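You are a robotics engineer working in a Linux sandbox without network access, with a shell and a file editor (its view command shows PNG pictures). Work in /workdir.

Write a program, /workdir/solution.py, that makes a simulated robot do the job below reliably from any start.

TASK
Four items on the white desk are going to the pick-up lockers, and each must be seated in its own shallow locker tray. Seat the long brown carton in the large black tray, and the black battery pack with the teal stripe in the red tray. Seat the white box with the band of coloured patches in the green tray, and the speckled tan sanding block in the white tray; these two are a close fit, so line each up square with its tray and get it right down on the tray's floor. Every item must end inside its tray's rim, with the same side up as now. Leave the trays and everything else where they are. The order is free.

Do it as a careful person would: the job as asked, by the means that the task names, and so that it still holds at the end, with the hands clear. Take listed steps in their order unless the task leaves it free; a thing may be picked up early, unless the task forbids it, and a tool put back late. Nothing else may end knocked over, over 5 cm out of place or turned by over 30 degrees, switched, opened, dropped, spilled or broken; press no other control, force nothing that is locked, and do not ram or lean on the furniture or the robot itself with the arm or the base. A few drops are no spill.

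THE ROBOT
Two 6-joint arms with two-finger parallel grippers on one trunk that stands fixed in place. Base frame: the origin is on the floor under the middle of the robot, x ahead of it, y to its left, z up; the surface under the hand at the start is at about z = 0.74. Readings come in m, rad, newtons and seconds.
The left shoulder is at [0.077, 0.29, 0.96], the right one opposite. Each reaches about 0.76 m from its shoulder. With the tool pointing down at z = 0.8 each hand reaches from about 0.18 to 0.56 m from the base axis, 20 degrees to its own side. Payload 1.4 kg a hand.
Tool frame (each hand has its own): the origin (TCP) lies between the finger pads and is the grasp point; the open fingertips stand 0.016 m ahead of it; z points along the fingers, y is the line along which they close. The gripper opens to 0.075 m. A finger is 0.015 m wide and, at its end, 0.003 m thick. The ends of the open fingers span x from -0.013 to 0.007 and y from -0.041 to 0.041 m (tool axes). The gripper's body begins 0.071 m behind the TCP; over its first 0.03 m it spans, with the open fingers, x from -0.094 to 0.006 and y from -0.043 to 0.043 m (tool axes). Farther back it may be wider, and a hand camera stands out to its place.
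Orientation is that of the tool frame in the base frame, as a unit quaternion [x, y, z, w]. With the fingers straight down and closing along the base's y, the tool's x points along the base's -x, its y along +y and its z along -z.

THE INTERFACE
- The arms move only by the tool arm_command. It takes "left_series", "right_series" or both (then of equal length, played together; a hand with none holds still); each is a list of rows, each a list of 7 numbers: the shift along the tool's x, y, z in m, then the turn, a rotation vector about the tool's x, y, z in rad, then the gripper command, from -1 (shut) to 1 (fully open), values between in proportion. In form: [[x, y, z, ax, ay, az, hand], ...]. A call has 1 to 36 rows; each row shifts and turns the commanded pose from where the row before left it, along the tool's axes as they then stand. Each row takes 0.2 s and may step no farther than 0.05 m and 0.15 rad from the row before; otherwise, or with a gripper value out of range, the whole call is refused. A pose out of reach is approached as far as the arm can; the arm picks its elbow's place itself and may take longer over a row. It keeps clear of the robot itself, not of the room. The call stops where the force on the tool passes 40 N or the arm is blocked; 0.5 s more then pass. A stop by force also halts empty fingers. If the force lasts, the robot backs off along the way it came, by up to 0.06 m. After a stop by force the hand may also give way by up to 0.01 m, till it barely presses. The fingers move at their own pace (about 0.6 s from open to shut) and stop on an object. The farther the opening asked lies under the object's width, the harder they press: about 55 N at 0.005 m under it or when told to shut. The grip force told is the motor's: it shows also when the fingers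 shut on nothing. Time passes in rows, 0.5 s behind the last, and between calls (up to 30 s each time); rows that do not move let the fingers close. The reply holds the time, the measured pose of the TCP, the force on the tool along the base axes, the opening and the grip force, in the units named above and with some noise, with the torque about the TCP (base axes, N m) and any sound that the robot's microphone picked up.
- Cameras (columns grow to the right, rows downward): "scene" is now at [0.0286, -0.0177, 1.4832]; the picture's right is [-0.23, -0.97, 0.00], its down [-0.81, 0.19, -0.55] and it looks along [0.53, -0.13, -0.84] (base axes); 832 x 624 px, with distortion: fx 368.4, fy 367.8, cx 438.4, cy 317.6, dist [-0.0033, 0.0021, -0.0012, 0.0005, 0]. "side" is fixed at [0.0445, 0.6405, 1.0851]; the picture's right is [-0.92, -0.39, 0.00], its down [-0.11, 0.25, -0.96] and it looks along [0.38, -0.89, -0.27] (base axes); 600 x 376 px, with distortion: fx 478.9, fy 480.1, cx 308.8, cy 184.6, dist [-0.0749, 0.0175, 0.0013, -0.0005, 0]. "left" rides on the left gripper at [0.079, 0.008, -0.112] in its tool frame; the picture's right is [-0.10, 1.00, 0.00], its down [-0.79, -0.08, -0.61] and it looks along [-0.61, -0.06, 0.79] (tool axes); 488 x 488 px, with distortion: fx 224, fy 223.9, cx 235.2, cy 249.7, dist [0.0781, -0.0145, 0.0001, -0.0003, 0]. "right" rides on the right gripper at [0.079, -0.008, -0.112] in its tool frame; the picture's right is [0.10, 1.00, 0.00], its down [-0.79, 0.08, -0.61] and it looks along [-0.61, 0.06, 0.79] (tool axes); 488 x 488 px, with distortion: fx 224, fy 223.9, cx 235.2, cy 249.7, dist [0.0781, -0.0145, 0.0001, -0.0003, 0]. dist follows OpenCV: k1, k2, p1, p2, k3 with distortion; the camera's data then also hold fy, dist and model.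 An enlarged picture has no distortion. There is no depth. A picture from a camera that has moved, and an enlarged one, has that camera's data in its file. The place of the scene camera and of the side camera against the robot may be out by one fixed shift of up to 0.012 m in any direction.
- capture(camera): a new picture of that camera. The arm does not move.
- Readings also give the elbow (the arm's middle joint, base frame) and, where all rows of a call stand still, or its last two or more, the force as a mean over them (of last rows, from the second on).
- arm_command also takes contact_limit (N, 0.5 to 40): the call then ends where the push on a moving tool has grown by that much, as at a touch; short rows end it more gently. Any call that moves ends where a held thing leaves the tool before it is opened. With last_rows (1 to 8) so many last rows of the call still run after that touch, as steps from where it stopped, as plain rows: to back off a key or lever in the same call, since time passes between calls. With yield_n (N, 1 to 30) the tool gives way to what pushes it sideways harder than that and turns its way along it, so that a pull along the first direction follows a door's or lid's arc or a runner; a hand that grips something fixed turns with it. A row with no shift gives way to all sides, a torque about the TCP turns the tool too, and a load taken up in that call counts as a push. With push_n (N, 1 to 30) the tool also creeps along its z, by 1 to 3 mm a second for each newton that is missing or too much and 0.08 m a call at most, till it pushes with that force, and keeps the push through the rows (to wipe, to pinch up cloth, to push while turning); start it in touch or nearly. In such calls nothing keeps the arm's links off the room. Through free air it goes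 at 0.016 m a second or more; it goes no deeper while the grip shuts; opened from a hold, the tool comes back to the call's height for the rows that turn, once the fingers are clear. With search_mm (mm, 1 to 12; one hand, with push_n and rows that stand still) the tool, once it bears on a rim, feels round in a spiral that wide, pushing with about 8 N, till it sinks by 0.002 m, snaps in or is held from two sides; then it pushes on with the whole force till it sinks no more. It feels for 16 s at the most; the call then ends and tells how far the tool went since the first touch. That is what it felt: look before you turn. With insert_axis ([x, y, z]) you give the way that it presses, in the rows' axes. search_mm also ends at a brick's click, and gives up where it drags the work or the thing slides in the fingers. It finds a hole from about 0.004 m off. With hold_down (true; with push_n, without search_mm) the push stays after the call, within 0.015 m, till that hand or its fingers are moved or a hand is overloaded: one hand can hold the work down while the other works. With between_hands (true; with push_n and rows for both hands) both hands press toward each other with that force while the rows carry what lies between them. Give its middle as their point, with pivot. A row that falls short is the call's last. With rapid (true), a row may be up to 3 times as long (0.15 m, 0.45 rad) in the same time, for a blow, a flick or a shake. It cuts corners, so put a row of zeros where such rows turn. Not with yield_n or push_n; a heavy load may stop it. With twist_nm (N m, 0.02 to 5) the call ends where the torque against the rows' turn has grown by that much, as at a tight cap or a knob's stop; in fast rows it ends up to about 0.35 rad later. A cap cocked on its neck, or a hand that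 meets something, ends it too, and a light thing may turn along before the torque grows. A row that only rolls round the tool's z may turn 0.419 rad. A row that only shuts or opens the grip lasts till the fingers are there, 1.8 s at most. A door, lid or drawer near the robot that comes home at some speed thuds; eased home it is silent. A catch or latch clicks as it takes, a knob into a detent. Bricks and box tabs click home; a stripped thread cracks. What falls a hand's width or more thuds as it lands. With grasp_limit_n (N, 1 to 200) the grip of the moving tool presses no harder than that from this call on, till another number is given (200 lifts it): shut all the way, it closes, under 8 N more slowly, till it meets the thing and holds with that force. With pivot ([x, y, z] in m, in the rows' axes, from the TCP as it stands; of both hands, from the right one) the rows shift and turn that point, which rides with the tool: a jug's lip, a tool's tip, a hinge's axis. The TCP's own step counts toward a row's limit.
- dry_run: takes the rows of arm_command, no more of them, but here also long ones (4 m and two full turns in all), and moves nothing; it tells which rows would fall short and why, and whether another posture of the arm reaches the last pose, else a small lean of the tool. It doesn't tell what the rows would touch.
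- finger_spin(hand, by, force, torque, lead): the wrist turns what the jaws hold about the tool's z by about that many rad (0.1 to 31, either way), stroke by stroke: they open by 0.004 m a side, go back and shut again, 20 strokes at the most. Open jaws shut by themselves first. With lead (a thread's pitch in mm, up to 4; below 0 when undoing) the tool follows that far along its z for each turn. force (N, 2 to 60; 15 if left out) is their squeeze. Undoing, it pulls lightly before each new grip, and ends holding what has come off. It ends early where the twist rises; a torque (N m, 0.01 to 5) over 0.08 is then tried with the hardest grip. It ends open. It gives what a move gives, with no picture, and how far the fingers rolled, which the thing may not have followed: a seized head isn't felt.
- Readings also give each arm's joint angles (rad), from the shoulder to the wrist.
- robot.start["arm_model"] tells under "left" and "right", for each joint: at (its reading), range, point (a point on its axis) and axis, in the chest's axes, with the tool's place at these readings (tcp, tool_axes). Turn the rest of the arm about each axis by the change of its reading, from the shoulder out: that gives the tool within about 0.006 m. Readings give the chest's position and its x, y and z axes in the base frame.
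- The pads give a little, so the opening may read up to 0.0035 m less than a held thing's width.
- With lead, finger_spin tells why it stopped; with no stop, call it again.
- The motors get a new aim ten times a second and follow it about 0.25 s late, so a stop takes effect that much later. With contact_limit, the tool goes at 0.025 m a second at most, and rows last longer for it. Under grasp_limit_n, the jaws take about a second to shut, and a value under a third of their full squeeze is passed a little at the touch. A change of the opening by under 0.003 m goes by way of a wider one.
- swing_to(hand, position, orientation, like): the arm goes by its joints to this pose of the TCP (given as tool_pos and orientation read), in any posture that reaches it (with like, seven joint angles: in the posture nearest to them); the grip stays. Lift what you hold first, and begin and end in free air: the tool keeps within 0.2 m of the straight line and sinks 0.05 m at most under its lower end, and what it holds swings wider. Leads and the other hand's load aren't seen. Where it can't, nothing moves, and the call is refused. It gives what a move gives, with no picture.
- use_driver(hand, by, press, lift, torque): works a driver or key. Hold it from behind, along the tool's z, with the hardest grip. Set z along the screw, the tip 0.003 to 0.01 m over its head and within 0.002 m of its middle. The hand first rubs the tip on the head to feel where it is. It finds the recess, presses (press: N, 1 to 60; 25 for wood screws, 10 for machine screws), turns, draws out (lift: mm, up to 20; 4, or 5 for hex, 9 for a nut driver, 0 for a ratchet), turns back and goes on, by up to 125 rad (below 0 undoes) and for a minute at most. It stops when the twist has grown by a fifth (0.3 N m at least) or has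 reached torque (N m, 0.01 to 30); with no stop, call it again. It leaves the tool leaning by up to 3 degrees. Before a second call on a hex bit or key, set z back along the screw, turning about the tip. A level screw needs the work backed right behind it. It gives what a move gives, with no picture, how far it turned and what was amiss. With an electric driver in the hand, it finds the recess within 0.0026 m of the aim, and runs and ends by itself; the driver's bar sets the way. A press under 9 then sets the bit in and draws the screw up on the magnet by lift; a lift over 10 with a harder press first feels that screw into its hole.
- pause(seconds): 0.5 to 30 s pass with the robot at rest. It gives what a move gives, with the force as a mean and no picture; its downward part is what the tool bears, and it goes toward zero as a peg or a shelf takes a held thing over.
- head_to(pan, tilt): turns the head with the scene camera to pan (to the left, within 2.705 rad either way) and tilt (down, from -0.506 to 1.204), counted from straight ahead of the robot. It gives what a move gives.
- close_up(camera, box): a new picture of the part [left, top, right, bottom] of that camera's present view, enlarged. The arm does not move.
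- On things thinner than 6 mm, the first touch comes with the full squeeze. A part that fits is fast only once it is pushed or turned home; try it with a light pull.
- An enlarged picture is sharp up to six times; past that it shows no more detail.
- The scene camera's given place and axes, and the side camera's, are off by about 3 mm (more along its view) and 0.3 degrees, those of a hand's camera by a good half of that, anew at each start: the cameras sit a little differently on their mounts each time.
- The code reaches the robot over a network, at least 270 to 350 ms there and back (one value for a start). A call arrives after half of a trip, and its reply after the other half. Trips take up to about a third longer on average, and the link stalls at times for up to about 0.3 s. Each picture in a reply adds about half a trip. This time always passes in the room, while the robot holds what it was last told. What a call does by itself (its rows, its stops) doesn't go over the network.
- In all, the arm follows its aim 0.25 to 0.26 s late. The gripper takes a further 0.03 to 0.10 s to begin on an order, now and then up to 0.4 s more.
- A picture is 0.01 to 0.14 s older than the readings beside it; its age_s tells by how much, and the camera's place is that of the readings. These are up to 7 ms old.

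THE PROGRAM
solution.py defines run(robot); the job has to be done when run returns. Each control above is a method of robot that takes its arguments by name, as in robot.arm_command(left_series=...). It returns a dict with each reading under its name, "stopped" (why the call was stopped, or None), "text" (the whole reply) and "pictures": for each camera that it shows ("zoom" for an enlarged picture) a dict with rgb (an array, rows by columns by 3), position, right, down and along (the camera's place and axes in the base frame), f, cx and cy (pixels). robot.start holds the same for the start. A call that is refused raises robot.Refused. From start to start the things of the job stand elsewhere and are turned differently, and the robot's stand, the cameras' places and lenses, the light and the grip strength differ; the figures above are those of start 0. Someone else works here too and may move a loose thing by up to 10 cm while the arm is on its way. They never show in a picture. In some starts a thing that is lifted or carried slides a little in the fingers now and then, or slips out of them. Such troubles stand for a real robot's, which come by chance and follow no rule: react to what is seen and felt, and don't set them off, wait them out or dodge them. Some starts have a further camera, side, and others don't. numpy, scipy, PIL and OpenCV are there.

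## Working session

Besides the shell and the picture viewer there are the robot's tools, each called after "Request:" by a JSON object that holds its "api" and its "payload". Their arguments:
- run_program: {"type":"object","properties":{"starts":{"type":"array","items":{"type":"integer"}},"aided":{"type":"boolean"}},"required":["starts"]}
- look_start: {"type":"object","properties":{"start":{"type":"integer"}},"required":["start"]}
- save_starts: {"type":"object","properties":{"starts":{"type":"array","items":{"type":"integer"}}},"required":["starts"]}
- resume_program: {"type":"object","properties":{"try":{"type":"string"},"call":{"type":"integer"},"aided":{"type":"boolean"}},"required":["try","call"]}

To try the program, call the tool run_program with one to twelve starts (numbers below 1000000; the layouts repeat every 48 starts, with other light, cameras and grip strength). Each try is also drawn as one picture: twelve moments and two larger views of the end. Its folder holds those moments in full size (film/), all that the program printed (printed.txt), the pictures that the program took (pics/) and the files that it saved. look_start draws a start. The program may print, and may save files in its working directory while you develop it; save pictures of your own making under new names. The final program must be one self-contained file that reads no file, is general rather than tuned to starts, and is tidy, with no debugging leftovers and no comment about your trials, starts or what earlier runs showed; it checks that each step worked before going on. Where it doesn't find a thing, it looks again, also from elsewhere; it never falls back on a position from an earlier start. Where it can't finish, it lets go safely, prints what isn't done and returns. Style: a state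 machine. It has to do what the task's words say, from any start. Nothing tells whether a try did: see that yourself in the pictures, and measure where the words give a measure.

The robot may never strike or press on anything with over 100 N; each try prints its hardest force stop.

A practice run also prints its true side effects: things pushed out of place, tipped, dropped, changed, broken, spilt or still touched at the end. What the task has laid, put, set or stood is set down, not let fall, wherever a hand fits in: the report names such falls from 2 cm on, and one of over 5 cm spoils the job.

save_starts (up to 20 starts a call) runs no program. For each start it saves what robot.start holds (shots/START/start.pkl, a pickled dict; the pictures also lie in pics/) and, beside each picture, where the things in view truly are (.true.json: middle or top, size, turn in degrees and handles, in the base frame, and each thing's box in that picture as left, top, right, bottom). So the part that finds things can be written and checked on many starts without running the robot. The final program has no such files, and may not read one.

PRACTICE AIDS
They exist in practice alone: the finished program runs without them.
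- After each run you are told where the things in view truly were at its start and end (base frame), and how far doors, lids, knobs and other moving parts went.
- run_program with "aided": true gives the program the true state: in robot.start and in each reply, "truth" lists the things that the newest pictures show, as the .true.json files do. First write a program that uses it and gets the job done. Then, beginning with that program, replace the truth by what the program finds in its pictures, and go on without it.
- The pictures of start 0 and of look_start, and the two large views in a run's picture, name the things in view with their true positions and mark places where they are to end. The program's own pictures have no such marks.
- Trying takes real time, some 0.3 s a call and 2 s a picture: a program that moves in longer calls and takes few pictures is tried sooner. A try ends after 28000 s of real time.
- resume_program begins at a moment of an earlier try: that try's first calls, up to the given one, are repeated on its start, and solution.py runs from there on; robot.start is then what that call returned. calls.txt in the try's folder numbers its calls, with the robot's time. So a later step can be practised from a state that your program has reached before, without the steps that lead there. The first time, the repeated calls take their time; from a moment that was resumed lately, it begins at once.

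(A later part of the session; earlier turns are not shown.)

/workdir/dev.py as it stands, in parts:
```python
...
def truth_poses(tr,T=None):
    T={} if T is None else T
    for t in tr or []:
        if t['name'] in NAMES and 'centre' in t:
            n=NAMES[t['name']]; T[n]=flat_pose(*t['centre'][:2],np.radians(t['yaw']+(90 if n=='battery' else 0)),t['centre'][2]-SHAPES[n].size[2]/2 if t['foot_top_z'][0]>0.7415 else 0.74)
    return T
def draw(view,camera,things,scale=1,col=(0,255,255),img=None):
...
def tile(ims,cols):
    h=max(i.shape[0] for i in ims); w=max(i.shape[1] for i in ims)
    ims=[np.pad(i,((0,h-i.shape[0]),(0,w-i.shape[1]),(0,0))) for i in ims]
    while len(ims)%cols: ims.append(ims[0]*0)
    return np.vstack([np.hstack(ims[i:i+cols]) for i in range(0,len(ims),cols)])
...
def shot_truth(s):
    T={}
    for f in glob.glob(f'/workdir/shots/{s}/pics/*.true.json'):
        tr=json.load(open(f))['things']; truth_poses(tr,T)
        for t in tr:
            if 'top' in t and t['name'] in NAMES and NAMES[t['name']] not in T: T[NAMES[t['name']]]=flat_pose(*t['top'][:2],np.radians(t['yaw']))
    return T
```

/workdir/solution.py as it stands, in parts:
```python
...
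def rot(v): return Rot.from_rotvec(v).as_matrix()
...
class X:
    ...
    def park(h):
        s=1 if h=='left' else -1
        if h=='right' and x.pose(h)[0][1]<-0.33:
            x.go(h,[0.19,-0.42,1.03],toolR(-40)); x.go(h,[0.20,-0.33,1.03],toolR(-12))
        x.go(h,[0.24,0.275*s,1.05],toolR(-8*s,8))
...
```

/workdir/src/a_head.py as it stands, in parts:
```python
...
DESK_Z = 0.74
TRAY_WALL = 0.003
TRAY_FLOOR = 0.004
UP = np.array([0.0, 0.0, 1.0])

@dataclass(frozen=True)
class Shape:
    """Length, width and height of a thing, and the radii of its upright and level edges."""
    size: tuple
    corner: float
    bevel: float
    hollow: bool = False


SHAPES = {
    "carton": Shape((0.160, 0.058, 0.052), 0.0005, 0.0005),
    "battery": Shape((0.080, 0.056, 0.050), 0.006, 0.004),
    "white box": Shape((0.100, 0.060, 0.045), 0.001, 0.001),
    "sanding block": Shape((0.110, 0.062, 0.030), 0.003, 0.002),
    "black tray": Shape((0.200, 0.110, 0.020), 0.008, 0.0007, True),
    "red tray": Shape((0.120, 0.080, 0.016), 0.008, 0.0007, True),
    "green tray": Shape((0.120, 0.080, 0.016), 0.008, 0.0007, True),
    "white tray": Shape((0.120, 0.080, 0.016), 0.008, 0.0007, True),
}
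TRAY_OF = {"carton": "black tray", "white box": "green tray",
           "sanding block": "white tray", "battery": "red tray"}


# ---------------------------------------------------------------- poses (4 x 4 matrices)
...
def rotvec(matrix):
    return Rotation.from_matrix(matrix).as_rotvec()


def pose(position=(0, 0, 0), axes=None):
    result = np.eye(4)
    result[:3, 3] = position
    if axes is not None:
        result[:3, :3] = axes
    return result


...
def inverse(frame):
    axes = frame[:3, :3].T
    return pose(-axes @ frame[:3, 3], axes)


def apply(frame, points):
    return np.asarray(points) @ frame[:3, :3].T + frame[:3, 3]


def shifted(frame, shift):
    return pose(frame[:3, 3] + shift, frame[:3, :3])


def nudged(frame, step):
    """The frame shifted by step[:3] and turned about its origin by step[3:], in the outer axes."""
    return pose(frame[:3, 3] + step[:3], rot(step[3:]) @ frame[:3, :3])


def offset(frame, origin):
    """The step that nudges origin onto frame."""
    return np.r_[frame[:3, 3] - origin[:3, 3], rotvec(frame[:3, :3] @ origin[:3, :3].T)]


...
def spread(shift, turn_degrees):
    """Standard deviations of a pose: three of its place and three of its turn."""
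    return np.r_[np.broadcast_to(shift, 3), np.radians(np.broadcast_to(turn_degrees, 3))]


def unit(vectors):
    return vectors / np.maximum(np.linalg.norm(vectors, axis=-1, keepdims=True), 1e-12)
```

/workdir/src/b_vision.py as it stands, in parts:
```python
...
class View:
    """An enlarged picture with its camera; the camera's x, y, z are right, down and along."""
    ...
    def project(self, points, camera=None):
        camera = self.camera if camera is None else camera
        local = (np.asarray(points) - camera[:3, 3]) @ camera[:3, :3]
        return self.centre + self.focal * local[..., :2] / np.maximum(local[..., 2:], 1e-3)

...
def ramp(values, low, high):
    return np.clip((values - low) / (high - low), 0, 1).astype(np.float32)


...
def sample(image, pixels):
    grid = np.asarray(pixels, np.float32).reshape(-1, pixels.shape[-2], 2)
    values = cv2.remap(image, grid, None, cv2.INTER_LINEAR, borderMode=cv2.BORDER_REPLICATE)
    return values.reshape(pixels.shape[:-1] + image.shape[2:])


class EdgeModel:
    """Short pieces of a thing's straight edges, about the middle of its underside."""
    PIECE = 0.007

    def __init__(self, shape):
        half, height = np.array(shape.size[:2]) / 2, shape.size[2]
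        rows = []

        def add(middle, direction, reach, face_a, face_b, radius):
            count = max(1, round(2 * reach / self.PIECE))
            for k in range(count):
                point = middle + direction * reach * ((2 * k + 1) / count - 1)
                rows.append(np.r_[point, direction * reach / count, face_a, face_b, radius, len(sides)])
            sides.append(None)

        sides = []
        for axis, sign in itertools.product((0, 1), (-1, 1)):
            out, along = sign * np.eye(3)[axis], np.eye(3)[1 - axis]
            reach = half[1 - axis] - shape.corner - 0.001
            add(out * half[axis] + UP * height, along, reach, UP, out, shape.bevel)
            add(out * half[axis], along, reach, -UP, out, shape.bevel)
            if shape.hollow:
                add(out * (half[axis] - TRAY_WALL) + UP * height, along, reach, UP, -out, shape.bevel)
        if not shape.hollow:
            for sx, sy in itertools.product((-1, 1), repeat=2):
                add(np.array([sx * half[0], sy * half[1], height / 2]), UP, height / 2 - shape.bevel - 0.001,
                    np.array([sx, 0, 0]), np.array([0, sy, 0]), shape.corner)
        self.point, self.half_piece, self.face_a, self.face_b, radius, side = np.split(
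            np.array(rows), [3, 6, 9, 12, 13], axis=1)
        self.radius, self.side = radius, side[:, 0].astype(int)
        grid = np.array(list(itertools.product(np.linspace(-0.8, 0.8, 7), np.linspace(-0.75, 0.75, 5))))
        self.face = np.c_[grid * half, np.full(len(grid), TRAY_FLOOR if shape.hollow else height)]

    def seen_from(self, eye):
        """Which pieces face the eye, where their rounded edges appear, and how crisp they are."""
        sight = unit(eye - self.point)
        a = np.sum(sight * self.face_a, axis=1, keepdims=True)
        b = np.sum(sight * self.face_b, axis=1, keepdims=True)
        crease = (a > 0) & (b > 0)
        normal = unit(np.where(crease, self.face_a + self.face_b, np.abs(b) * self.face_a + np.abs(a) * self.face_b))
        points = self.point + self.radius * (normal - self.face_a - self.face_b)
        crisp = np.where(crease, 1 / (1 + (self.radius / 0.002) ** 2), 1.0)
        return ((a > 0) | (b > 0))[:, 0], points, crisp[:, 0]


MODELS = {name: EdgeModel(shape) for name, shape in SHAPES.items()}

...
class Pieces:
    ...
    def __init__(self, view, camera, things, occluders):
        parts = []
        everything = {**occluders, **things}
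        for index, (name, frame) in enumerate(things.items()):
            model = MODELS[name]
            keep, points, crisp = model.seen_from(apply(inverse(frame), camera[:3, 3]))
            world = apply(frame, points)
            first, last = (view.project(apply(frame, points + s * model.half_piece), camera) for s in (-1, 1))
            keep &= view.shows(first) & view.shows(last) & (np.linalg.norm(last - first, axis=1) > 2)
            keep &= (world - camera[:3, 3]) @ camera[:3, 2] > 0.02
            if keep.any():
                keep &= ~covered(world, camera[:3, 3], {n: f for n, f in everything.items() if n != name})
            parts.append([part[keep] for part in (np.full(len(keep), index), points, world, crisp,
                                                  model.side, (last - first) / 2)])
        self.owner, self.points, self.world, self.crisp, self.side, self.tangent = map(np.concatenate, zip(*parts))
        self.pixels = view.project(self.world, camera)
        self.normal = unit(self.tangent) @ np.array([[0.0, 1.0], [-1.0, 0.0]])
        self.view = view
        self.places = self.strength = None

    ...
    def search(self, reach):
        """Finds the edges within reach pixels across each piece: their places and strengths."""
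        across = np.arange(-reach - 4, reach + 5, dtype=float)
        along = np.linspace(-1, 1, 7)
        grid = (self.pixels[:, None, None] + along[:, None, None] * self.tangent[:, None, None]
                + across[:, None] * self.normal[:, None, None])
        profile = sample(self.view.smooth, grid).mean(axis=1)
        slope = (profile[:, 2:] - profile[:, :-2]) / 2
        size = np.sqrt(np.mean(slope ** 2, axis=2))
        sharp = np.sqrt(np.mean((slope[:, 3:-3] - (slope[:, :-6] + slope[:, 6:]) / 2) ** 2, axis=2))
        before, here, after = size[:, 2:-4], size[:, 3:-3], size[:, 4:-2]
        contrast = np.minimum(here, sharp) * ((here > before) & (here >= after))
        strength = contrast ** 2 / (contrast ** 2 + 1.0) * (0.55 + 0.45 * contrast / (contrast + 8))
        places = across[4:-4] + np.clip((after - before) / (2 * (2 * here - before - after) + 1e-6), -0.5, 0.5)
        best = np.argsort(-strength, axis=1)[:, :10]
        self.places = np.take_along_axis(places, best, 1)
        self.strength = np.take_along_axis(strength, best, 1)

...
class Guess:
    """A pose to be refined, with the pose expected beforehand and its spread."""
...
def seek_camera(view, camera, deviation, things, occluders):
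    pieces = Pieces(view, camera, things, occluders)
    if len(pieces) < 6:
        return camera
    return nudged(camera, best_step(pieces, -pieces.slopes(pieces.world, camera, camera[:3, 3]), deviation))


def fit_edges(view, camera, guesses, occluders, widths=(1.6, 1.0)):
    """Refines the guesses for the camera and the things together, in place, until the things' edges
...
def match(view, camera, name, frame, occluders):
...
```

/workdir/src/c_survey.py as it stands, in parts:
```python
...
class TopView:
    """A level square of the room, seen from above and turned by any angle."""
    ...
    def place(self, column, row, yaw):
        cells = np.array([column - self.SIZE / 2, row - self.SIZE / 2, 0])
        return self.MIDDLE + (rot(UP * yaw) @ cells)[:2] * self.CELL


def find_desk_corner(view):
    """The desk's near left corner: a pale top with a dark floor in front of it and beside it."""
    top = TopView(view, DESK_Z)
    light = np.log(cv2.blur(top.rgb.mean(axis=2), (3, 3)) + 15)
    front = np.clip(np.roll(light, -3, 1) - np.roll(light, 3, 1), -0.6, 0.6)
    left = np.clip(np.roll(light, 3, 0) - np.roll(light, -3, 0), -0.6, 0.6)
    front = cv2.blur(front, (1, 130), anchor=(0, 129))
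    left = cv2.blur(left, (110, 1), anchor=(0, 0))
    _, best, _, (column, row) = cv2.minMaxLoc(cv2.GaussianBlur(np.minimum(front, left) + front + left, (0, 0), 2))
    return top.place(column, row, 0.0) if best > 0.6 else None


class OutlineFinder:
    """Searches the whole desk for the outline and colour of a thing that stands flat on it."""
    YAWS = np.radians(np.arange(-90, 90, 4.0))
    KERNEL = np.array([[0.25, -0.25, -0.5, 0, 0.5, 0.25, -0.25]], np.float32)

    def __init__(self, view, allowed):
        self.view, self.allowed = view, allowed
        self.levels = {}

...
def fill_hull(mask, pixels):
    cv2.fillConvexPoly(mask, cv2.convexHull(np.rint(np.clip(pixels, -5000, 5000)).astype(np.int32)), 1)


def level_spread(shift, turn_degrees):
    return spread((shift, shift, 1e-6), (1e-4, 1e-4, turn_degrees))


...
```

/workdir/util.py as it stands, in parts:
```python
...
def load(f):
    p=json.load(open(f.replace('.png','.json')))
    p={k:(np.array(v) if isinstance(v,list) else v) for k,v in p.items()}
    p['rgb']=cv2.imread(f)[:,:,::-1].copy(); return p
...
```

View /workdir/v/a.png

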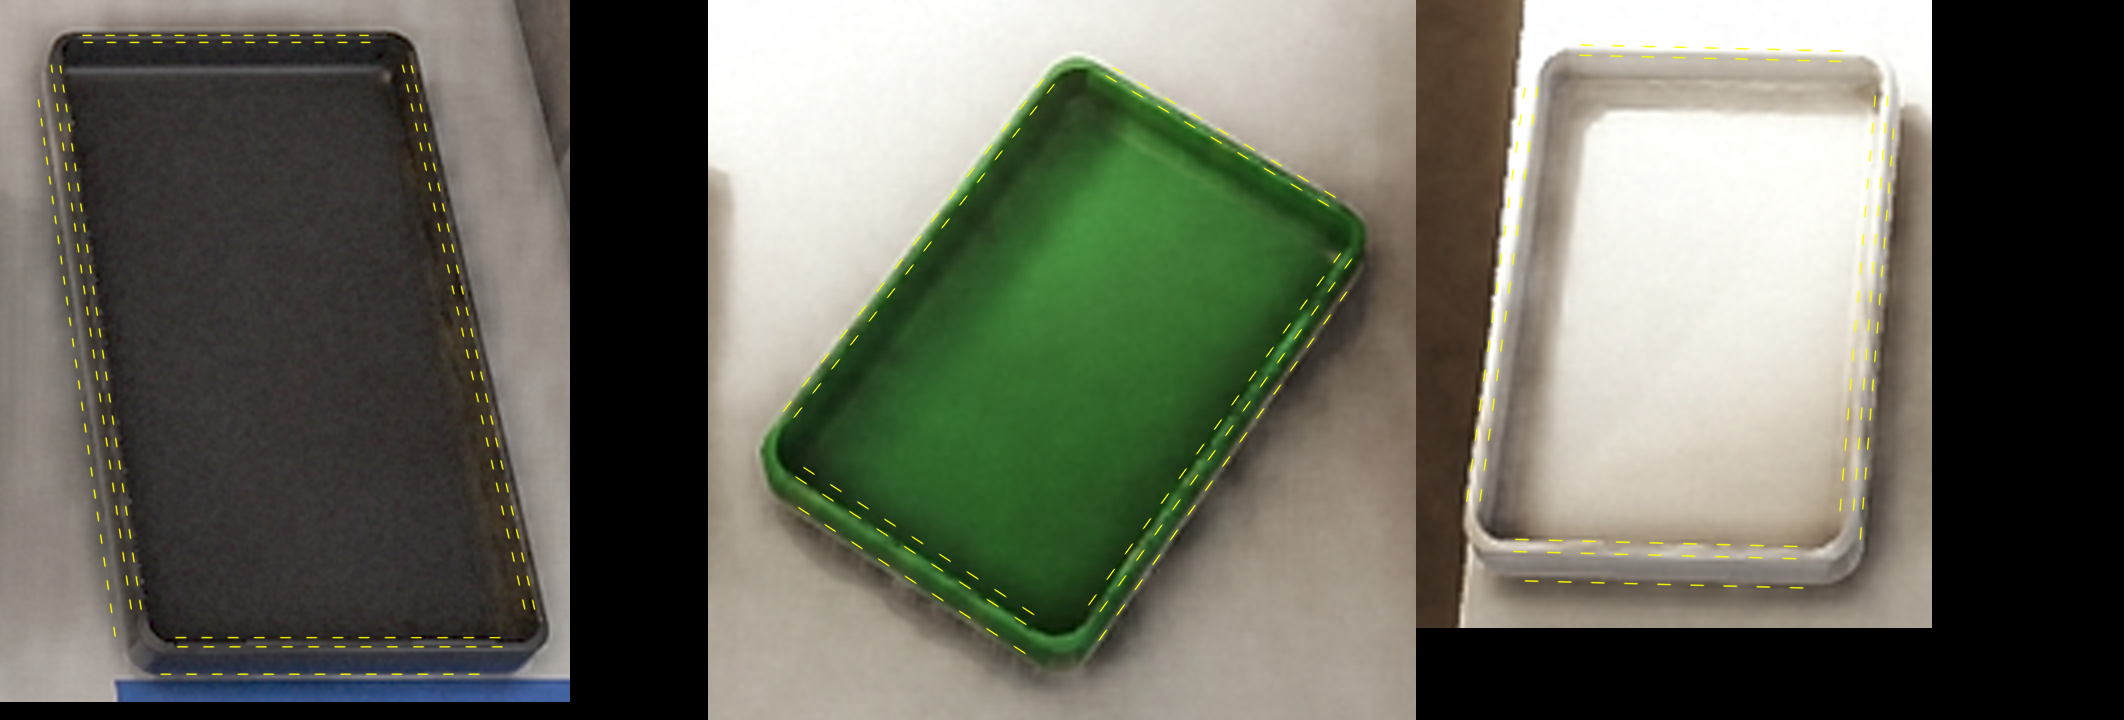

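```bash
cd /workdir; python3 - <<'E'
s=open('src/a_head.py').read()
a=s.index('@dataclass(frozen=True)\nclass Shape'); b=s.index('TRAY_OF =')
s=s[:a]+'''@dataclass(frozen=True)
class Shape:
    """Length, width and height of a thing, the radii of its upright, upper and lower edges,
    and how far its colour tells it from its surroundings (0 to 1)."""
    size: tuple
    corner: float
    upper: float
    lower: float
    distinct: float
    hollow: bool = False


SHAPES = {
    "carton": Shape((0.160, 0.058, 0.052), 0.0005, 0.0005, 0.0005, 0.4),
    "battery": Shape((0.080, 0.056, 0.050), 0.006, 0.004, 0.004, 0.15),
    "white box": Shape((0.100, 0.060, 0.045), 0.001, 0.001, 0.001, 0.0),
    "sanding block": Shape((0.110, 0.062, 0.030), 0.003, 0.002, 0.002, 0.2),
    "black tray": Shape((0.200, 0.110, 0.020), 0.008, 0.0007, 0.003, 0.5, True),
    "red tray": Shape((0.120, 0.080, 0.016), 0.008, 0.0007, 0.003, 0.5, True),
    "green tray": Shape((0.120, 0.080, 0.016), 0.008, 0.0007, 0.003, 0.5, True),
    "white tray": Shape((0.120, 0.080, 0.016), 0.008, 0.0007, 0.003, 0.0, True),
}
'''+s[b:]
open('src/a_head.py','w').write(s)
s=open('src/b_vision.py').read()
a=s.index('class EdgeModel'); b=s.index('MODELS =')
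s=s[:a]+'''class EdgeModel:
    """Short pieces of a thing's straight edges, about the middle of its underside."""
    PIECE = 0.007

    def __init__(self, shape):
        half, height = np.array(shape.size[:2]) / 2, shape.size[2]
        edges = []
        for axis, sign in itertools.product((0, 1), (-1, 1)):
            out = sign * np.eye(3)[axis]
            reach = np.eye(3)[1 - axis] * (half[1 - axis] - shape.corner - 0.001)
            edges.append((out * half[axis] + UP * height, reach, UP, out, shape.upper, True))
            edges.append((out * half[axis], reach, -UP, out, shape.lower, True))
            if shape.hollow:
                edges.append((out * (half[axis] - TRAY_WALL) + UP * height, reach, UP, -out, shape.upper, False))
        if not shape.hollow:
            for x, y in itertools.product((-1, 1), repeat=2):
                edges.append(((x * half[0], y * half[1], height / 2), UP * (height / 2 - shape.upper - 0.001),
                              (x, 0, 0), (0, y, 0), shape.corner, True))
        rows = []
        for side, (middle, reach, *rest) in enumerate(edges):
            count = round(2 * np.linalg.norm(reach) / self.PIECE)
            rows += [np.hstack([middle + reach * ((2 * k + 1) / count - 1), reach / count, *rest, side])
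                     for k in range(count)]
        self.point, self.half_piece, self.face_a, self.face_b, self.radius, outer, side = np.split(
            np.array(rows), [3, 6, 9, 12, 13, 14], axis=1)
        self.distinct, self.side = outer[:, 0] * shape.distinct, side[:, 0].astype(int)
        grid = np.array(list(itertools.product(np.linspace(-0.8, 0.8, 7), np.linspace(-0.75, 0.75, 5))))
        self.face = np.c_[grid * half, np.full(len(grid), TRAY_FLOOR if shape.hollow else height)]

    def seen_from(self, eye):
        """Which pieces face the eye, where their rounded edges appear, how crisp they are,
        and how surely the thing's colour ends at them."""
        sight = unit(eye - self.point)
        a = np.sum(sight * self.face_a, axis=1, keepdims=True)
        b = np.sum(sight * self.face_b, axis=1, keepdims=True)
        crease = (a > 0) & (b > 0)
        normal = unit(np.where(crease, self.face_a + self.face_b, np.abs(b) * self.face_a + np.abs(a) * self.face_b))
        points = self.point + self.radius * (normal - self.face_a - self.face_b)
        crisp = np.where(crease, 1 / (1 + (self.radius / 0.002) ** 2), 1.0)
        return ((a > 0) | (b > 0))[:, 0], points, crisp[:, 0], self.distinct * ~crease[:, 0]


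'''+s[b:]
s=s.replace("keep, points, crisp = model.seen_from","keep, points, crisp, distinct = model.seen_from")
s=s.replace('''            parts.append([part[keep] for part in (np.full(len(keep), index), points, world, crisp,
                                                  model.side, (last - first) / 2)])
        self.owner, self.points, self.world, self.crisp, self.side, self.tangent = map(np.concatenate, zip(*parts))
        self.pixels = view.project(self.world, camera)
        self.normal = unit(self.tangent) @ np.array([[0.0, 1.0], [-1.0, 0.0]])
        self.view = view
''','''            normal = unit(last - first) @ np.array([[0.0, 1.0], [-1.0, 0.0]])
            middle = view.project(apply(frame, UP * SHAPES[name].size[2] / 2), camera)
            normal *= np.where(np.sum(normal * (first - middle), axis=1, keepdims=True) < 0, -1, 1)
            parts.append([part[keep] for part in (np.full(len(keep), index), points, world, crisp, distinct,
                                                  model.side, (last - first) / 2, normal)])
        (self.owner, self.points, self.world, self.crisp, self.distinct,
         self.side, self.tangent, self.normal) = map(np.concatenate, zip(*parts))
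        self.pixels = view.project(self.world, camera)
        self.view, self.names = view, list(things)
''')
s=s.replace('''        places = across[4:-4]''','''        for index in np.unique(self.owner[self.distinct > 0]):
            own = self.owner == index
            colour = sample(self.view.colour(self.names[index]), grid[own, 3])
            ends_here = ramp(colour[:, 1:-7] - colour[:, 7:-1], 0.0, 0.5)
            strength[own] *= 1 - self.distinct[own, None] * (1 - ends_here)
        places = across[4:-4]''')
open('src/b_vision.py','w').write(s)
s=open('src/c_survey.py').read()
a=s.index('def find_desk_corner'); b=s.index('class OutlineFinder')
s=s[:a]+'''def find_desk_corner(view):
    """The desk's near left corner: a pale top with a dark floor in front of it and beside it."""
    top = TopView(view, DESK_Z)
    light = cv2.blur(top.rgb.min(axis=2), (3, 3))
    light = light / (light + 80)
    front = cv2.blur(np.roll(light, -3, 1) - np.roll(light, 3, 1), (1, 150), anchor=(0, 149))
    left = cv2.blur(np.roll(light, 3, 0) - np.roll(light, -3, 0), (110, 1), anchor=(0, 0))
    floor = cv2.blur(light, (110, 15), anchor=(0, 0))
    inside = cv2.blur(light, (110, 80), anchor=(0, 79))
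    score = np.sqrt(np.maximum(front, 0) * np.maximum(left, 0)) * np.maximum(inside - floor, 0)
    _, best, _, (column, row) = cv2.minMaxLoc(cv2.GaussianBlur(score, (0, 0), 2))
    return top.place(column, row, 0.0) if best > 0.02 else None


'''+s[b:]
open('src/c_survey.py','w').write(s)
E
cat > src/d_hand.py <<'E'

# ---------------------------------------------------------------- the gripper's shape (tool axes)

FULL_OPENING = 0.075
FINGER_SECTIONS = ((0.016, -0.010, 0.003), (0.006, -0.021, 0.005), (-0.008, -0.036, 0.010),
                   (-0.024, -0.053, 0.020), (-0.036, -0.066, 0.032), (-0.066, -0.094, 0.034))
"""Cuts across a finger: their z, the x of the slanted back edge, and the finger's thickness."""
FINGER_FRONT = 0.007


def finger_outline(opening, side):
    return np.array([[(x, side * (opening / 2 + y), z) for x in (back, FINGER_FRONT) for y in (0, thickness)]
                     for z, back, thickness in FINGER_SECTIONS])


def hide_gripper(view, tool, opening):
    """Marks the part of a hand camera's view that the gripper covers."""
    body = list(itertools.product((-0.094, 0.014), (-0.055, 0.055), (-0.062, -0.10)))
    fill_hull(view.hidden, view.project(apply(tool, body)))
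    for side in (-1, 1):
        sections = view.project(apply(tool, finger_outline(opening, side)))
        for first, second in zip(sections, sections[1:]):
            fill_hull(view.hidden, np.vstack([first, second]))
    margin = 2 * int(view.focal * 0.02) + 1
    view.hidden = cv2.dilate(view.hidden, np.ones((margin, margin), np.uint8))

E
cat > t3.py <<'E'
from dev import *
import sys
def tool_of(rd,h): return pose(rd[h+'_tool_pos'],Rotation.from_quat(rd[h+'_orientation']).as_matrix())
ims=[];out=[]
for s in (0,3,5,7,10,13):
    L=pickle.load(open(f'runs/004_start{s}/log.pkl','rb')); T=shot_truth(s)
    print(s,find_desk_corner(View(L[1]['pic'])))
    for i,l in enumerate(L[3:]):
        h=l['tag']
        if s==3 and h=='right': continue
        truth_poses(l['truth'],T)
        v=View(l['pic']); tool=tool_of(l['read'],h); hide_gripper(v,tool,l['read'][h+'_grip_width'])
        t0=time.time(); dv=spread(.008,3.0)
        cam=seek_camera(v,v.camera,dv,T,{})
        cam=seek_camera(v,cam,spread(.004,1.2),T,{})
        g=Guess(cam,2*dv,v.camera); G={n:Guess(p,level_spread(.0004,.3)) for n,p in T.items()}
        fit_edges(v,g,G,{})
        T2={n:k.pose for n,k in G.items()}
        ms={n:match(v,g.pose,n,p,T2) for n,p in T2.items()}
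        tot=sum(m.edges*m.count for m in ms.values())/(1e-9+sum(m.count for m in ms.values()))
        true=g.pose@inverse(v.camera)@tool; e=offset(true,tool)
        print(' ',h[0],i%7,(e[:3]*1000).round(1),np.degrees(e[3:]).round(1),f'{tot:.2f} n={sum(m.count for m in ms.values()):.0f} t={time.time()-t0:.2f}')
        out.append(dict(s=s,h=h,i=i,cam=g.pose,T=T2,tot=tot,e=e,q=l['read'][h+'_joint angles'],tool=tool))
        if s==int(sys.argv[1]) and i%7 in(1,4,6): ims.append(draw(v,g.pose,T2))
cv2.imwrite('v/a.png',tile(ims,3)); pickle.dump(out,open('hand_fits.pkl','wb'))
E
python3 t3.py 10
```

```text
0 [0.238 0.152]
  l 0 [ 0.1 10.2  2.6] [2.5 2.9 0.4] 0.61 n=414 t=0.26
  l 1 [  9.6 -17.1   4.7] [ 0.4 -3.3 -2.6] 0.19 n=205 t=0.16
  l 2 [3.4 5.5 5.6] [ 1.4  1.2 -0. ] 0.62 n=204 t=0.17
  l 3 [-1.7 15.  -1.2] [1.6 2.8 0.4] 0.67 n=173 t=0.16
  l 4 [18.2 -1.8 16.6] [ 1.3 -1.4  0.4] 0.61 n=298 t=0.18
  l 5 [-5.4  1.6 11.2] [-5.6 -4.4 -2.5] 0.22 n=138 t=0.14
  l 6 [ 9.6  7.8 -3.9] [ 1.9  3.5 -0.4] 0.67 n=98 t=0.13
  r 0 [ 0.5  0.5 -2.3] [ 1.  -1.5 -1.1] 0.59 n=440 t=0.25
  r 1 [7.9 6.1 5.8] [ 1.9 -3.1 -1.1] 0.64 n=229 t=0.17
  r 2 [ 1.4  0.2 -2.7] [ 0.8 -1.2 -1.3] 0.65 n=222 t=0.18
  r 3 [ 1.3  1.2 -2.2] [ 0.9 -0.9 -0.9] 0.63 n=220 t=0.17
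  r 4 [-0.   0.4 -3.1] [ 0.9 -1.5 -1.2] 0.62 n=353 t=0.21
  r 5 [1.8 2.7 2.8] [ 1.4 -0.6 -0.3] 0.70 n=89 t=0.12
  r 6 [-1.8  1.6  1.1] [ 0.8 -0.7 -0.2] 0.66 n=69 t=0.11
3 [0.284 0.252]
  l 0 [-3.  -8.1  2.7] [-1.5 -4.  -1.1] 0.61 n=563 t=0.29
  l 1 [-13.3  -5.1 -10.5] [-3.4  3.6  0.6] 0.16 n=265 t=0.20
  l 2 [-8.  -6.   1.3] [-1.3 -3.3 -1.5] 0.60 n=311 t=0.21
  l 3 [ 15.5 -16.4  25.6] [-3.9 -9.3 -1.3] 0.57 n=308 t=0.19
  l 4 [  4.7 -14.1   6.3] [-0.7 -3.8 -8.1] 0.18 n=436 t=0.23
  l 5 [-7.5 -3.8 -9.4] [ 1.6  4.1 -2.8] 0.23 n=212 t=0.17
  l 6 [-9.6 -6.6 23.7] [-1.8 -6.2 -0.7] 0.65 n=114 t=0.13
5 [0.332 0.152]
  l 0 [ 3.8  3.3 -0.9] [1.3 1.9 0.7] 0.62 n=380 t=0.24
  l 1 [-2.9  2.3 -5.1] [1.7 1.3 0.7] 0.60 n=257 t=0.19
  l 2 [ 0.4  3.2 -4.8] [0.7 1.6 0.3] 0.71 n=186 t=0.15
  l 3 [-0.2  3.7 -4.8] [1.4 1.4 0.5] 0.69 n=224 t=0.18
  l 4 [ 2.5  2.8 -1.9] [1.7 1.3 0.8] 0.64 n=191 t=0.14
  l 5 [-1.2  1.5 -1.8] [1.4 1.7 0.2] 0.64 n=301 t=0.19
  l 6 [-0.3  1.2 -6.4] [1.5 2.1 0. ] 0.67 n=238 t=0.17
  r 0 [ 3.1 -8.4  0.1] [-1.7  2.8 -0.5] 0.62 n=514 t=0.26
  r 1 [-12.7 -12.2 -15.3] [-3.4  5.9 -0.1] 0.54 n=293 t=0.19
  r 2 [ -6.7 -13.2  -5.4] [-1.6  2.5 -0.6] 0.57 n=243 t=0.19
  r 3 [ 1.6 -5.  -1.4] [-1.7  3.1 -0.3] 0.64 n=281 t=0.18
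  r 4 [ 2.4 -9.7 -1.1] [-1.6  2.5 -0.7] 0.61 n=274 t=0.17
  r 5 [ -9.4 -11.   -9.5] [-1.4  3.4 -0.2] 0.64 n=261 t=0.18
  r 6 [ -0.8  -6.8 -10.6] [-1.3  3.6 -0.1] 0.63 n=219 t=0.16
7 [0.304 0.154]
  l 0 [-0.3 -2.5 -1. ] [ 0.3 -1.4 -1.2] 0.63 n=442 t=0.25
  l 1 [ 2.3 -3.2 -1. ] [-0.  -1.1 -1.6] 0.62 n=238 t=0.17
  l 2 [-1.2 -2.5 -0.9] [ 0.3 -1.2 -1.5] 0.60 n=210 t=0.16
  l 3 [ 1.6 -1.2 -1.3] [ 0.4 -0.8 -1.2] 0.66 n=201 t=0.16
  l 4 [ 1.  -1.4 -1.9] [ 0.3 -0.9 -1.4] 0.60 n=274 t=0.17
  l 5 [ 2.1 -4.   0.6] [ 1.1 -0.4 -1.6] 0.61 n=227 t=0.17
  l 6 [-0.5 -2.8  0.2] [ 1.4 -0.6 -1.6] 0.57 n=162 t=0.15
  r 0 [-0.4 -0.8  2.9] [-1.2 -0.5 -2.4] 0.62 n=510 t=0.26
  r 1 [-2.2  0.6  2.3] [-1.1 -0.3 -2.2] 0.55 n=356 t=0.22
  r 2 [-2.  -2.7  3. ] [-1.2 -0.2 -2.5] 0.58 n=330 t=0.21
  r 3 [-0.4  2.1  3.2] [-0.8 -0.3 -2.3] 0.55 n=314 t=0.20
  r 4 [-1.  -1.8  2.3] [-1.  -0.6 -2.6] 0.61 n=353 t=0.20
  r 5 [-6.   0.2  0.7] [-0.3  0.2 -2.5] 0.58 n=167 t=0.14
  r 6 [-6.8  0.  -2. ] [ 0.1  0.2 -2.3] 0.67 n=136 t=0.14
10 [0.29 0.16]
  l 0 [1.3 1.2 4.4] [ 1.2 -1.8  1.2] 0.58 n=392 t=0.23
  l 1 [ 1.4 -2.2 -0.2] [ 1.3 -2.1  0.9] 0.59 n=201 t=0.16
  l 2 [-2.4 -2.8  0.1] [ 2.  -2.5  1.2] 0.68 n=219 t=0.16
  l 3 [-0.5 -0.3  2. ] [ 1.4 -2.5  1.6] 0.61 n=234 t=0.18
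  l 4 [-1.4 -0.5  0.8] [ 1.5 -3.1  1.6] 0.62 n=218 t=0.15
  l 5 [ 2.2 -5.4 14.9] [-0.3 -3.2  1.7] 0.64 n=243 t=0.17
  l 6 [-8.7  1.1 -0.9] [ 0.7 -0.6  1.8] 0.66 n=205 t=0.15
  r 0 [ 0.2  0.4 -1.9] [ 0.4 -0.9 -1. ] 0.60 n=519 t=0.28
  r 1 [2.8 2.6 1.2] [ 0.9 -1.6 -0.8] 0.58 n=267 t=0.19
  r 2 [ 1.1 -0.2 -1.8] [ 0.2 -0.5 -1.2] 0.59 n=302 t=0.19
  r 3 [ 0.4  1.  -2.6] [ 0.3 -0.4 -0.8] 0.59 n=223 t=0.18
  r 4 [ 0.1 -0.3 -2.3] [ 0.4 -0.8 -1.2] 0.61 n=336 t=0.19
  r 5 [-0.4  3.4  1.9] [ 0.2  0.  -0.7] 0.67 n=155 t=0.14
  r 6 [-2.8  0.9  0.4] [ 0.5 -0.1 -0.4] 0.64 n=133 t=0.14
13 [0.384 0.198]
  l 0 [ 1.3 -8.8 -0.1] [-1.4 -4.   2.6] 0.63 n=391 t=0.23
  l 1 [-22.9  15.8 -10.7] [0.3 1.9 0.8] 0.13 n=213 t=0.17
  l 2 [-0.9 -5.8  0.7] [-1.  -4.6  2.3] 0.60 n=238 t=0.17
  l 3 [  3.6 -10.3   9. ] [-2.7 -6.9  2.7] 0.63 n=256 t=0.17
  l 4 [-2.6 12.1  2.7] [-1.4  3.9  2. ] 0.16 n=318 t=0.18
  l 5 [-2.9  7.  -4.6] [-3.3  2.  -0.6] 0.19 n=185 t=0.15
  l 6 [  7.  -12.9 -16.2] [-1.2  1.3  1.2] 0.31 n=76 t=0.11
  r 0 [ 1.4 -2.9  0.7] [ 1.6  0.8 -1.3] 0.58 n=441 t=0.24
  r 1 [ 2.3 -3.4  1. ] [ 1.   0.9 -1.5] 0.57 n=270 t=0.18
  r 2 [ 1.9 -3.4  0.6] [ 1.1  1.  -1.4] 0.58 n=263 t=0.17
  r 3 [ 0.9 -1.9  1. ] [ 1.2  0.8 -1.1] 0.60 n=236 t=0.15
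  r 4 [ 1.2 -3.2  0.9] [ 0.9  1.2 -1.4] 0.54 n=290 t=0.18
  r 5 [-3.2 -2.1  0.6] [ 0.9  0.7 -0.6] 0.65 n=166 t=0.13
  r 6 [-4.5 -4.   0.3] [ 0.6  0.9 -0.5] 0.68 n=107 t=0.12
```

View /workdir/v/a.png

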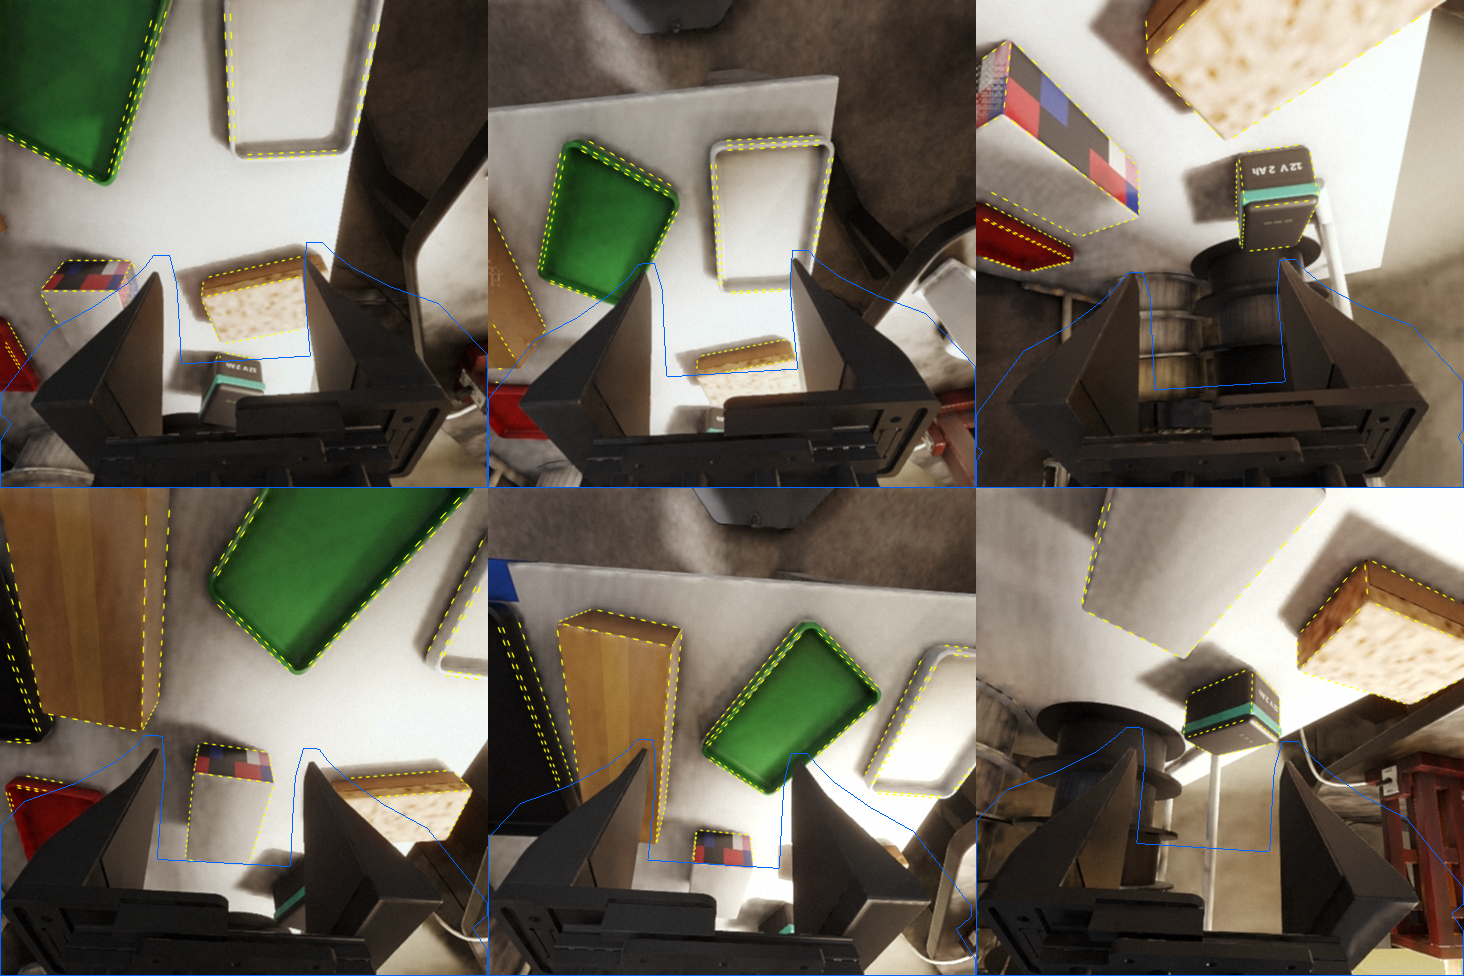

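```bash
cd /workdir; cat > src/e_arm.py <<'E'

# ---------------------------------------------------------------- kinematics

class Kinematics:
    """One arm in closed form.  Joint values here are: swing, shoulder pitch from upright, elbow bend,
    wrist pitch, wrist side angle and tool roll."""
    SHOULDER_OUT = 0.02
    UPPER_ARM = 0.264
    FOREARM = np.hypot(0.245, 0.06)
    FOREARM_RISE = np.arctan2(0.06, 0.245)
    WRIST = 0.074
    WRIST_IN_TOOL = np.array([-0.044, 0.0, -0.1664])
    LOW = np.array([-1.6, -1.50, 0.035, -1.536, -1.5, -2.059])
    HIGH = np.array([1.6, 2.03, 3.0, 1.536, 1.5, 2.059])

    def __init__(self, base):
        self.base = np.asarray(base, float)

    def solve(self, tools):
        """Joint values for tool poses, and whether each pose is within the joints' ranges."""
        x, z = tools[..., :3, 0], tools[..., :3, 2]
        wrist = tools[..., :3, 3] + tools[..., :3, :3] @ self.WRIST_IN_TOOL - self.base
        swing = np.arctan2(wrist[..., 1], wrist[..., 0])
        outward = np.stack([np.cos(swing), np.sin(swing), 0 * swing], axis=-1)
        sideways = np.cross(UP, outward)
        pitch = np.arctan2(-z[..., 2], np.sum(z * outward, axis=-1))
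        side = np.arcsin(np.clip(np.sum(z * sideways, axis=-1), -1, 1))
        under = -np.sin(pitch)[..., None] * outward - np.cos(pitch)[..., None] * UP
        roll = np.arctan2(np.sum(np.cross(under, x) * z, axis=-1), np.sum(under * x, axis=-1))
        out = np.hypot(wrist[..., 0], wrist[..., 1]) - self.SHOULDER_OUT - self.WRIST * np.cos(pitch)
        up = wrist[..., 2] + self.WRIST * np.sin(pitch)
        cosine = (out ** 2 + up ** 2 - self.UPPER_ARM ** 2 - self.FOREARM ** 2) / (2 * self.UPPER_ARM * self.FOREARM)
        bend = np.arccos(np.clip(cosine, -1, 1))
        shoulder = np.arctan2(out, up) - np.arctan2(self.FOREARM * np.sin(bend),
                                                    self.UPPER_ARM + self.FOREARM * np.cos(bend))
        elbow = bend + self.FOREARM_RISE
        joints = np.stack([swing, shoulder, elbow, pitch - shoulder - elbow + np.pi / 2, side, roll], axis=-1)
        return joints, (cosine < 1) & np.all((joints > self.LOW) & (joints < self.HIGH), axis=-1)

    def links(self, joints):
        """The elbow's place, and the frames (x ahead, y to the left) of the forearm and the wrist."""
        swing, shoulder, elbow, wrist = np.moveaxis(joints[..., :4], -1, 0)

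        def axes(pitch):
            angles = np.stack([swing, pitch], axis=-1)
            return Rotation.from_euler("ZY", angles.reshape(-1, 2)).as_matrix().reshape(swing.shape + (3, 3))

        elbow_at = self.base + axes(0 * swing)[..., 0] * self.SHOULDER_OUT + axes(shoulder)[..., 2] * self.UPPER_ARM
        forearm = axes(shoulder + elbow - np.pi / 2)
        wrist_at = elbow_at + forearm @ (self.FOREARM * np.array([np.cos(self.FOREARM_RISE), 0,
                                                                   np.sin(self.FOREARM_RISE)]))
        return elbow_at, wrist_at, axes(shoulder + elbow + wrist - np.pi / 2)

    def tool(self, joints):
        _, wrist_at, wrist = self.links(joints)
        axes = wrist @ rot(UP * joints[4]) @ rot([0, np.pi / 2, 0]) @ rot(UP * joints[5])
        return pose(wrist_at + wrist[:, 0] * self.WRIST - axes @ self.WRIST_IN_TOOL, axes)


def between(start, end, shift=0.04, turn=0.13):
    """Poses from start (left out) to end, in steps no longer than given."""
    step = offset(end, start)
    count = max(1, int(np.ceil(max(np.linalg.norm(step[:3]) / shift, np.linalg.norm(step[3:]) / turn))))
    return [nudged(start, step * k / count) for k in range(1, count + 1)]


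def read_tool(reply, side):
    return pose(reply[side + "_tool_pos"], Rotation.from_quat(reply[side + "_orientation"]).as_matrix())

E
cat > t4.py <<'E'
from dev import *
for s in (0,3):
    d=pickle.load(open(f'shots/{s}/start.pkl','rb'))
    for h,sg in(('left',1),('right',-1)):
        K=Kinematics((0.0601,0.3*sg,0.96)); T=read_tool(d,h); q,ok=K.solve(T); print(q,ok,d[h+'_joint angles'],offset(K.tool(q),T))
L=pickle.load(open('runs/003_start0/log.pkl','rb'))
K=Kinematics((0.0601,-0.3,0.96))
for l in L[::2]:
    T=read_tool(l['read'],'right'); q,ok=K.solve(T); print(q,l['read']['right_joint angles'],offset(K.tool(q),T))
E
python3 t4.py
cat > exp1.py <<'E'
import pickle
np.set_printoptions(precision=2,suppress=True,linewidth=200)
def run(robot):
    out=open('out.txt','w'); log=[]
    def P(*a): print(*a,file=out); out.flush()
    K={h:Kinematics((0.0601,0.3*s,0.96)) for h,s in(('left',1),('right',-1))}
    cmd={h:read_tool(robot.start,h) for h in K}; st={'r':robot.start}
    def send(h,poses,grip=1,**kw):
        rows=[]
        for p in poses:
            d=inverse(cmd[h])@p; rows.append([float(v) for v in np.r_[d[:3,3],rotvec(d[:3,:3]),grip]]); cmd[h]=p
        st['r']=robot.arm_command(**{h+'_series':rows},**kw)
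    def rep(h,tag):
        r=st['r']; m=read_tool(r,h); e=offset(m,cmd[h])
        P(tag,round(r['t'],1),'mm',e[:3]*1000,'dq',np.degrees(K[h].solve(m)[0]-K[h].solve(cmd[h])[0]),r[h+'_wrist_force'],r['stopped'] or '')
    def jmove(h,q1):
        q0=K[h].solve(cmd[h])[0]; ps=[]; last=cmd[h]
        for k in np.linspace(0,1,7)[1:]:
            p=K[h].tool(q0+(q1-q0)*k); ps+=between(last,p); last=p
        send(h,ps)
    def pic(h,tag):
        r=robot.close_up(camera=h,box=[44,0,444,340]); log.append(dict(tag=tag,cam=h,pic=r['pictures']['zoom'],truth=r.get('truth'),read={k:v for k,v in st['r'].items() if k not in('pictures','text','truth')}))
    def toolR(yaw,tilt=0): return rot([0,0,np.radians(yaw)])@rot([0,-np.radians(tilt),0])@np.diag([-1.,1,-1])
    for h in K:
        q=K[h].solve(cmd[h])[0]; park=np.array([q[0],-0.9,2.12,1.13,0,0]); jmove(h,park); rep(h,'fold'); P(st['r']['text'][-200:] if 0 else [k for k in st['r'] if 'short' in k])
        park[0]=0; jmove(h,park); rep(h,'park')
    robot.head_to(pan=0,tilt=1.02); r=robot.capture(camera='scene'); log.append(dict(tag='full',pic=r['pictures']['scene']))
    h='left'
    jmove(h,K[h].solve(pose([0.40,0.1,0.92],toolR(0)))[0])
    for tgt in (pose([0.40,0.1,0.92],toolR(0)),pose([0.48,0.07,0.85],toolR(0)),pose([0.37,0.1,0.85],toolR(0)),pose([0.58,0.05,0.86],toolR(-20,30)),pose([0.37,0.1,0.85],toolR(0))):
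        send(h,between(cmd[h],tgt)); rep(h,'move')
        for i in range(4):
            st['r']=robot.pause(seconds=0.5); rep(h,'  wait')
            if i in(0,3): pic(h,'w%d'%i)
    for ax in (0,1,2):
        for d in (2,2,2,2,-2,-2,-2,-2):
            send(h,[shifted(cmd[h],np.eye(3)[ax]*d/1000)]); rep(h,f'step {ax} {d}')
        pic(h,'step')
    send(h,between(cmd[h],pose([0.37,0.1,0.85],toolR(0))))
    send(h,between(cmd[h],pose([0.60,0.1,0.88],toolR(0)))); rep(h,'far'); P([ (k,v) for k,v in st['r'].items() if not k.startswith(('left_','right_','truth','text','chest'))])
    send(h,between(cmd[h],pose([0.40,0.1,0.88],toolR(0)))); rep(h,'back'); P([ (k,v) for k,v in st['r'].items() if not k.startswith(('left_','right_','truth','text','chest'))])
    pickle.dump(log,open('log.pkl','wb'))
E
cat src/[a-e]_*.py exp1.py > solution.py
```

```text
[-0.5477  0.2795  1.4168  1.4312 -0.0078 -0.5457] True [0.546, 0.281, 0.0, 1.414, 1.435, 1.562, 0.545] [ 0. -0.  0. -0. -0.  0.]
[0.2978 0.3888 1.4856 1.2674 0.0063 0.2978] True [0.298, 0.389, 0.0, 1.485, 1.267, 1.564, 0.297] [ 0.  0. -0.  0. -0. -0.]
[-0.3424  0.3224  1.5773  1.2558 -0.0028 -0.3384] True [0.342, 0.321, 0.0, 1.578, 1.255, 1.567, 0.339] [-0.  0. -0.  0.  0. -0.]
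[-0.7515  0.0232  1.6785  1.4298  0.0039 -0.7515] True [-0.75, 0.023, 0.0, 1.679, 1.429, 1.566, -0.752] [ 0. -0.  0. -0. -0.  0.]
[0.5369 0.4652 1.568  1.107  0.0038 0.1363] [0.538, 0.466, 0.0, 1.567, 1.108, 1.567, 0.134] [ 0.  0.  0.  0. -0. -0.]
[ 0.6804  0.361   1.7412  1.0554 -0.0092 -1.289 ] [0.681, 0.361, 0.0, 1.74, 1.056, 1.58, -1.288] [-0. -0.  0.  0.  0. -0.]
[0.4272 0.2923 1.8067 1.0409 0.0011 1.5777] [0.428, 0.293, 0.0, 1.806, 1.042, 1.571, 1.58] [ 0.  0.  0.  0. -0. -0.]
[ 0.3686  0.8547  1.2071  0.2946  0.0227 -0.0185] [0.368, 0.855, 0.0, 1.206, 0.293, 1.546, -0.019] [ 0. -0.  0.  0. -0. -0.]
```

Request:
{"api": "run_program", "payload": {"starts": [3], "aided": true}}

```text
start 3: the program ran to its end; ended at 92 s after 72 calls; force stops 0; side effects: none; picture: runs/005_start3/film.png
truly, at the start (base frame, m): small carton middle [0.413, -0.04, 0.766], turned -1.0 degrees; scrap tray top [0.42, -0.16, 0.744], turned 0.0 degrees; box of colour swatches middle [0.51, 0.095, 0.762], turned 0.0 degrees; pass tray top [0.348, 0.074, 0.744], turned 85.0 degrees; sanding block middle [0.576, 0.206, 0.755], turned -6.0 degrees; bearing tray top [0.366, 0.196, 0.744], turned 175.0 degrees; battery pack middle [0.552, 0.007, 0.765], turned 179.0 degrees; reject tray top [0.673, -0.016, 0.744], turned 133.0 degrees; left tent flap middle [0.361, -0.527, 1.138], turned to 0.0 degrees (shut 0.0, open 88.0); bearing tray middle [0.366, 0.196, 0.748], turned 175.0 degrees; pass tray middle [0.348, 0.074, 0.748], turned 85.0 degrees; left tent hem middle [0.361, -0.528, 0.78], turned to 0.0 degrees (shut 0.0, open 88.0); printed feather ornament middle [0.467, 0.377, 0.804], turned -30.0 degrees; computer mouse middle [0.515, 0.45, 0.763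], turned -65.0 degrees; hair spray can cap middle [0.485, 0.55, 0.963], turned -82.0 degrees; scrap tray middle [0.42, -0.16, 0.75], turned 0.0 degrees
truly, at the end (base frame, m): small carton middle [0.413, -0.04, 0.766], turned -1.0 degrees; scrap tray top [0.42, -0.16, 0.744], turned 0.0 degrees; box of colour swatches middle [0.51, 0.095, 0.762], turned 0.0 degrees; pass tray top [0.348, 0.074, 0.744], turned 85.0 degrees; sanding block middle [0.576, 0.206, 0.755], turned -6.0 degrees; bearing tray top [0.366, 0.196, 0.744], turned 175.0 degrees; battery pack middle [0.552, 0.007, 0.765], turned 179.0 degrees; reject tray top [0.673, -0.016, 0.744], turned 133.0 degrees; pass tray middle [0.348, 0.074, 0.748], turned 85.0 degrees; bearing tray middle [0.366, 0.196, 0.748], turned 175.0 degrees; left tent flap middle [0.361, -0.527, 1.138], turned to 0.0 degrees (shut 0.0, open 88.0); scrap tray middle [0.42, -0.16, 0.75], turned 0.0 degrees; printed feather ornament middle [0.467, 0.377, 0.804], turned -30.0 degrees; left tent hem middle [0.361, -0.528, 0.78], turned to 0.0 degrees (shut 0.0, open 88.0); reject tray middle [0.673, -0.016, 0.748], turned 133.0 degrees; computer mouse middle [0.515, 0.45, 0.763], turned -65.0 degrees
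truly, parts that move: left tent flap turns from 0 (shut) to 88 (open) degrees: 0 at the start, 0 to 0 on the way, 0 at the end; left tent hem turns from 0 (shut) to 88 (open) degrees: 0 at the start, 0 to 0 on the way, 0 at the end
```

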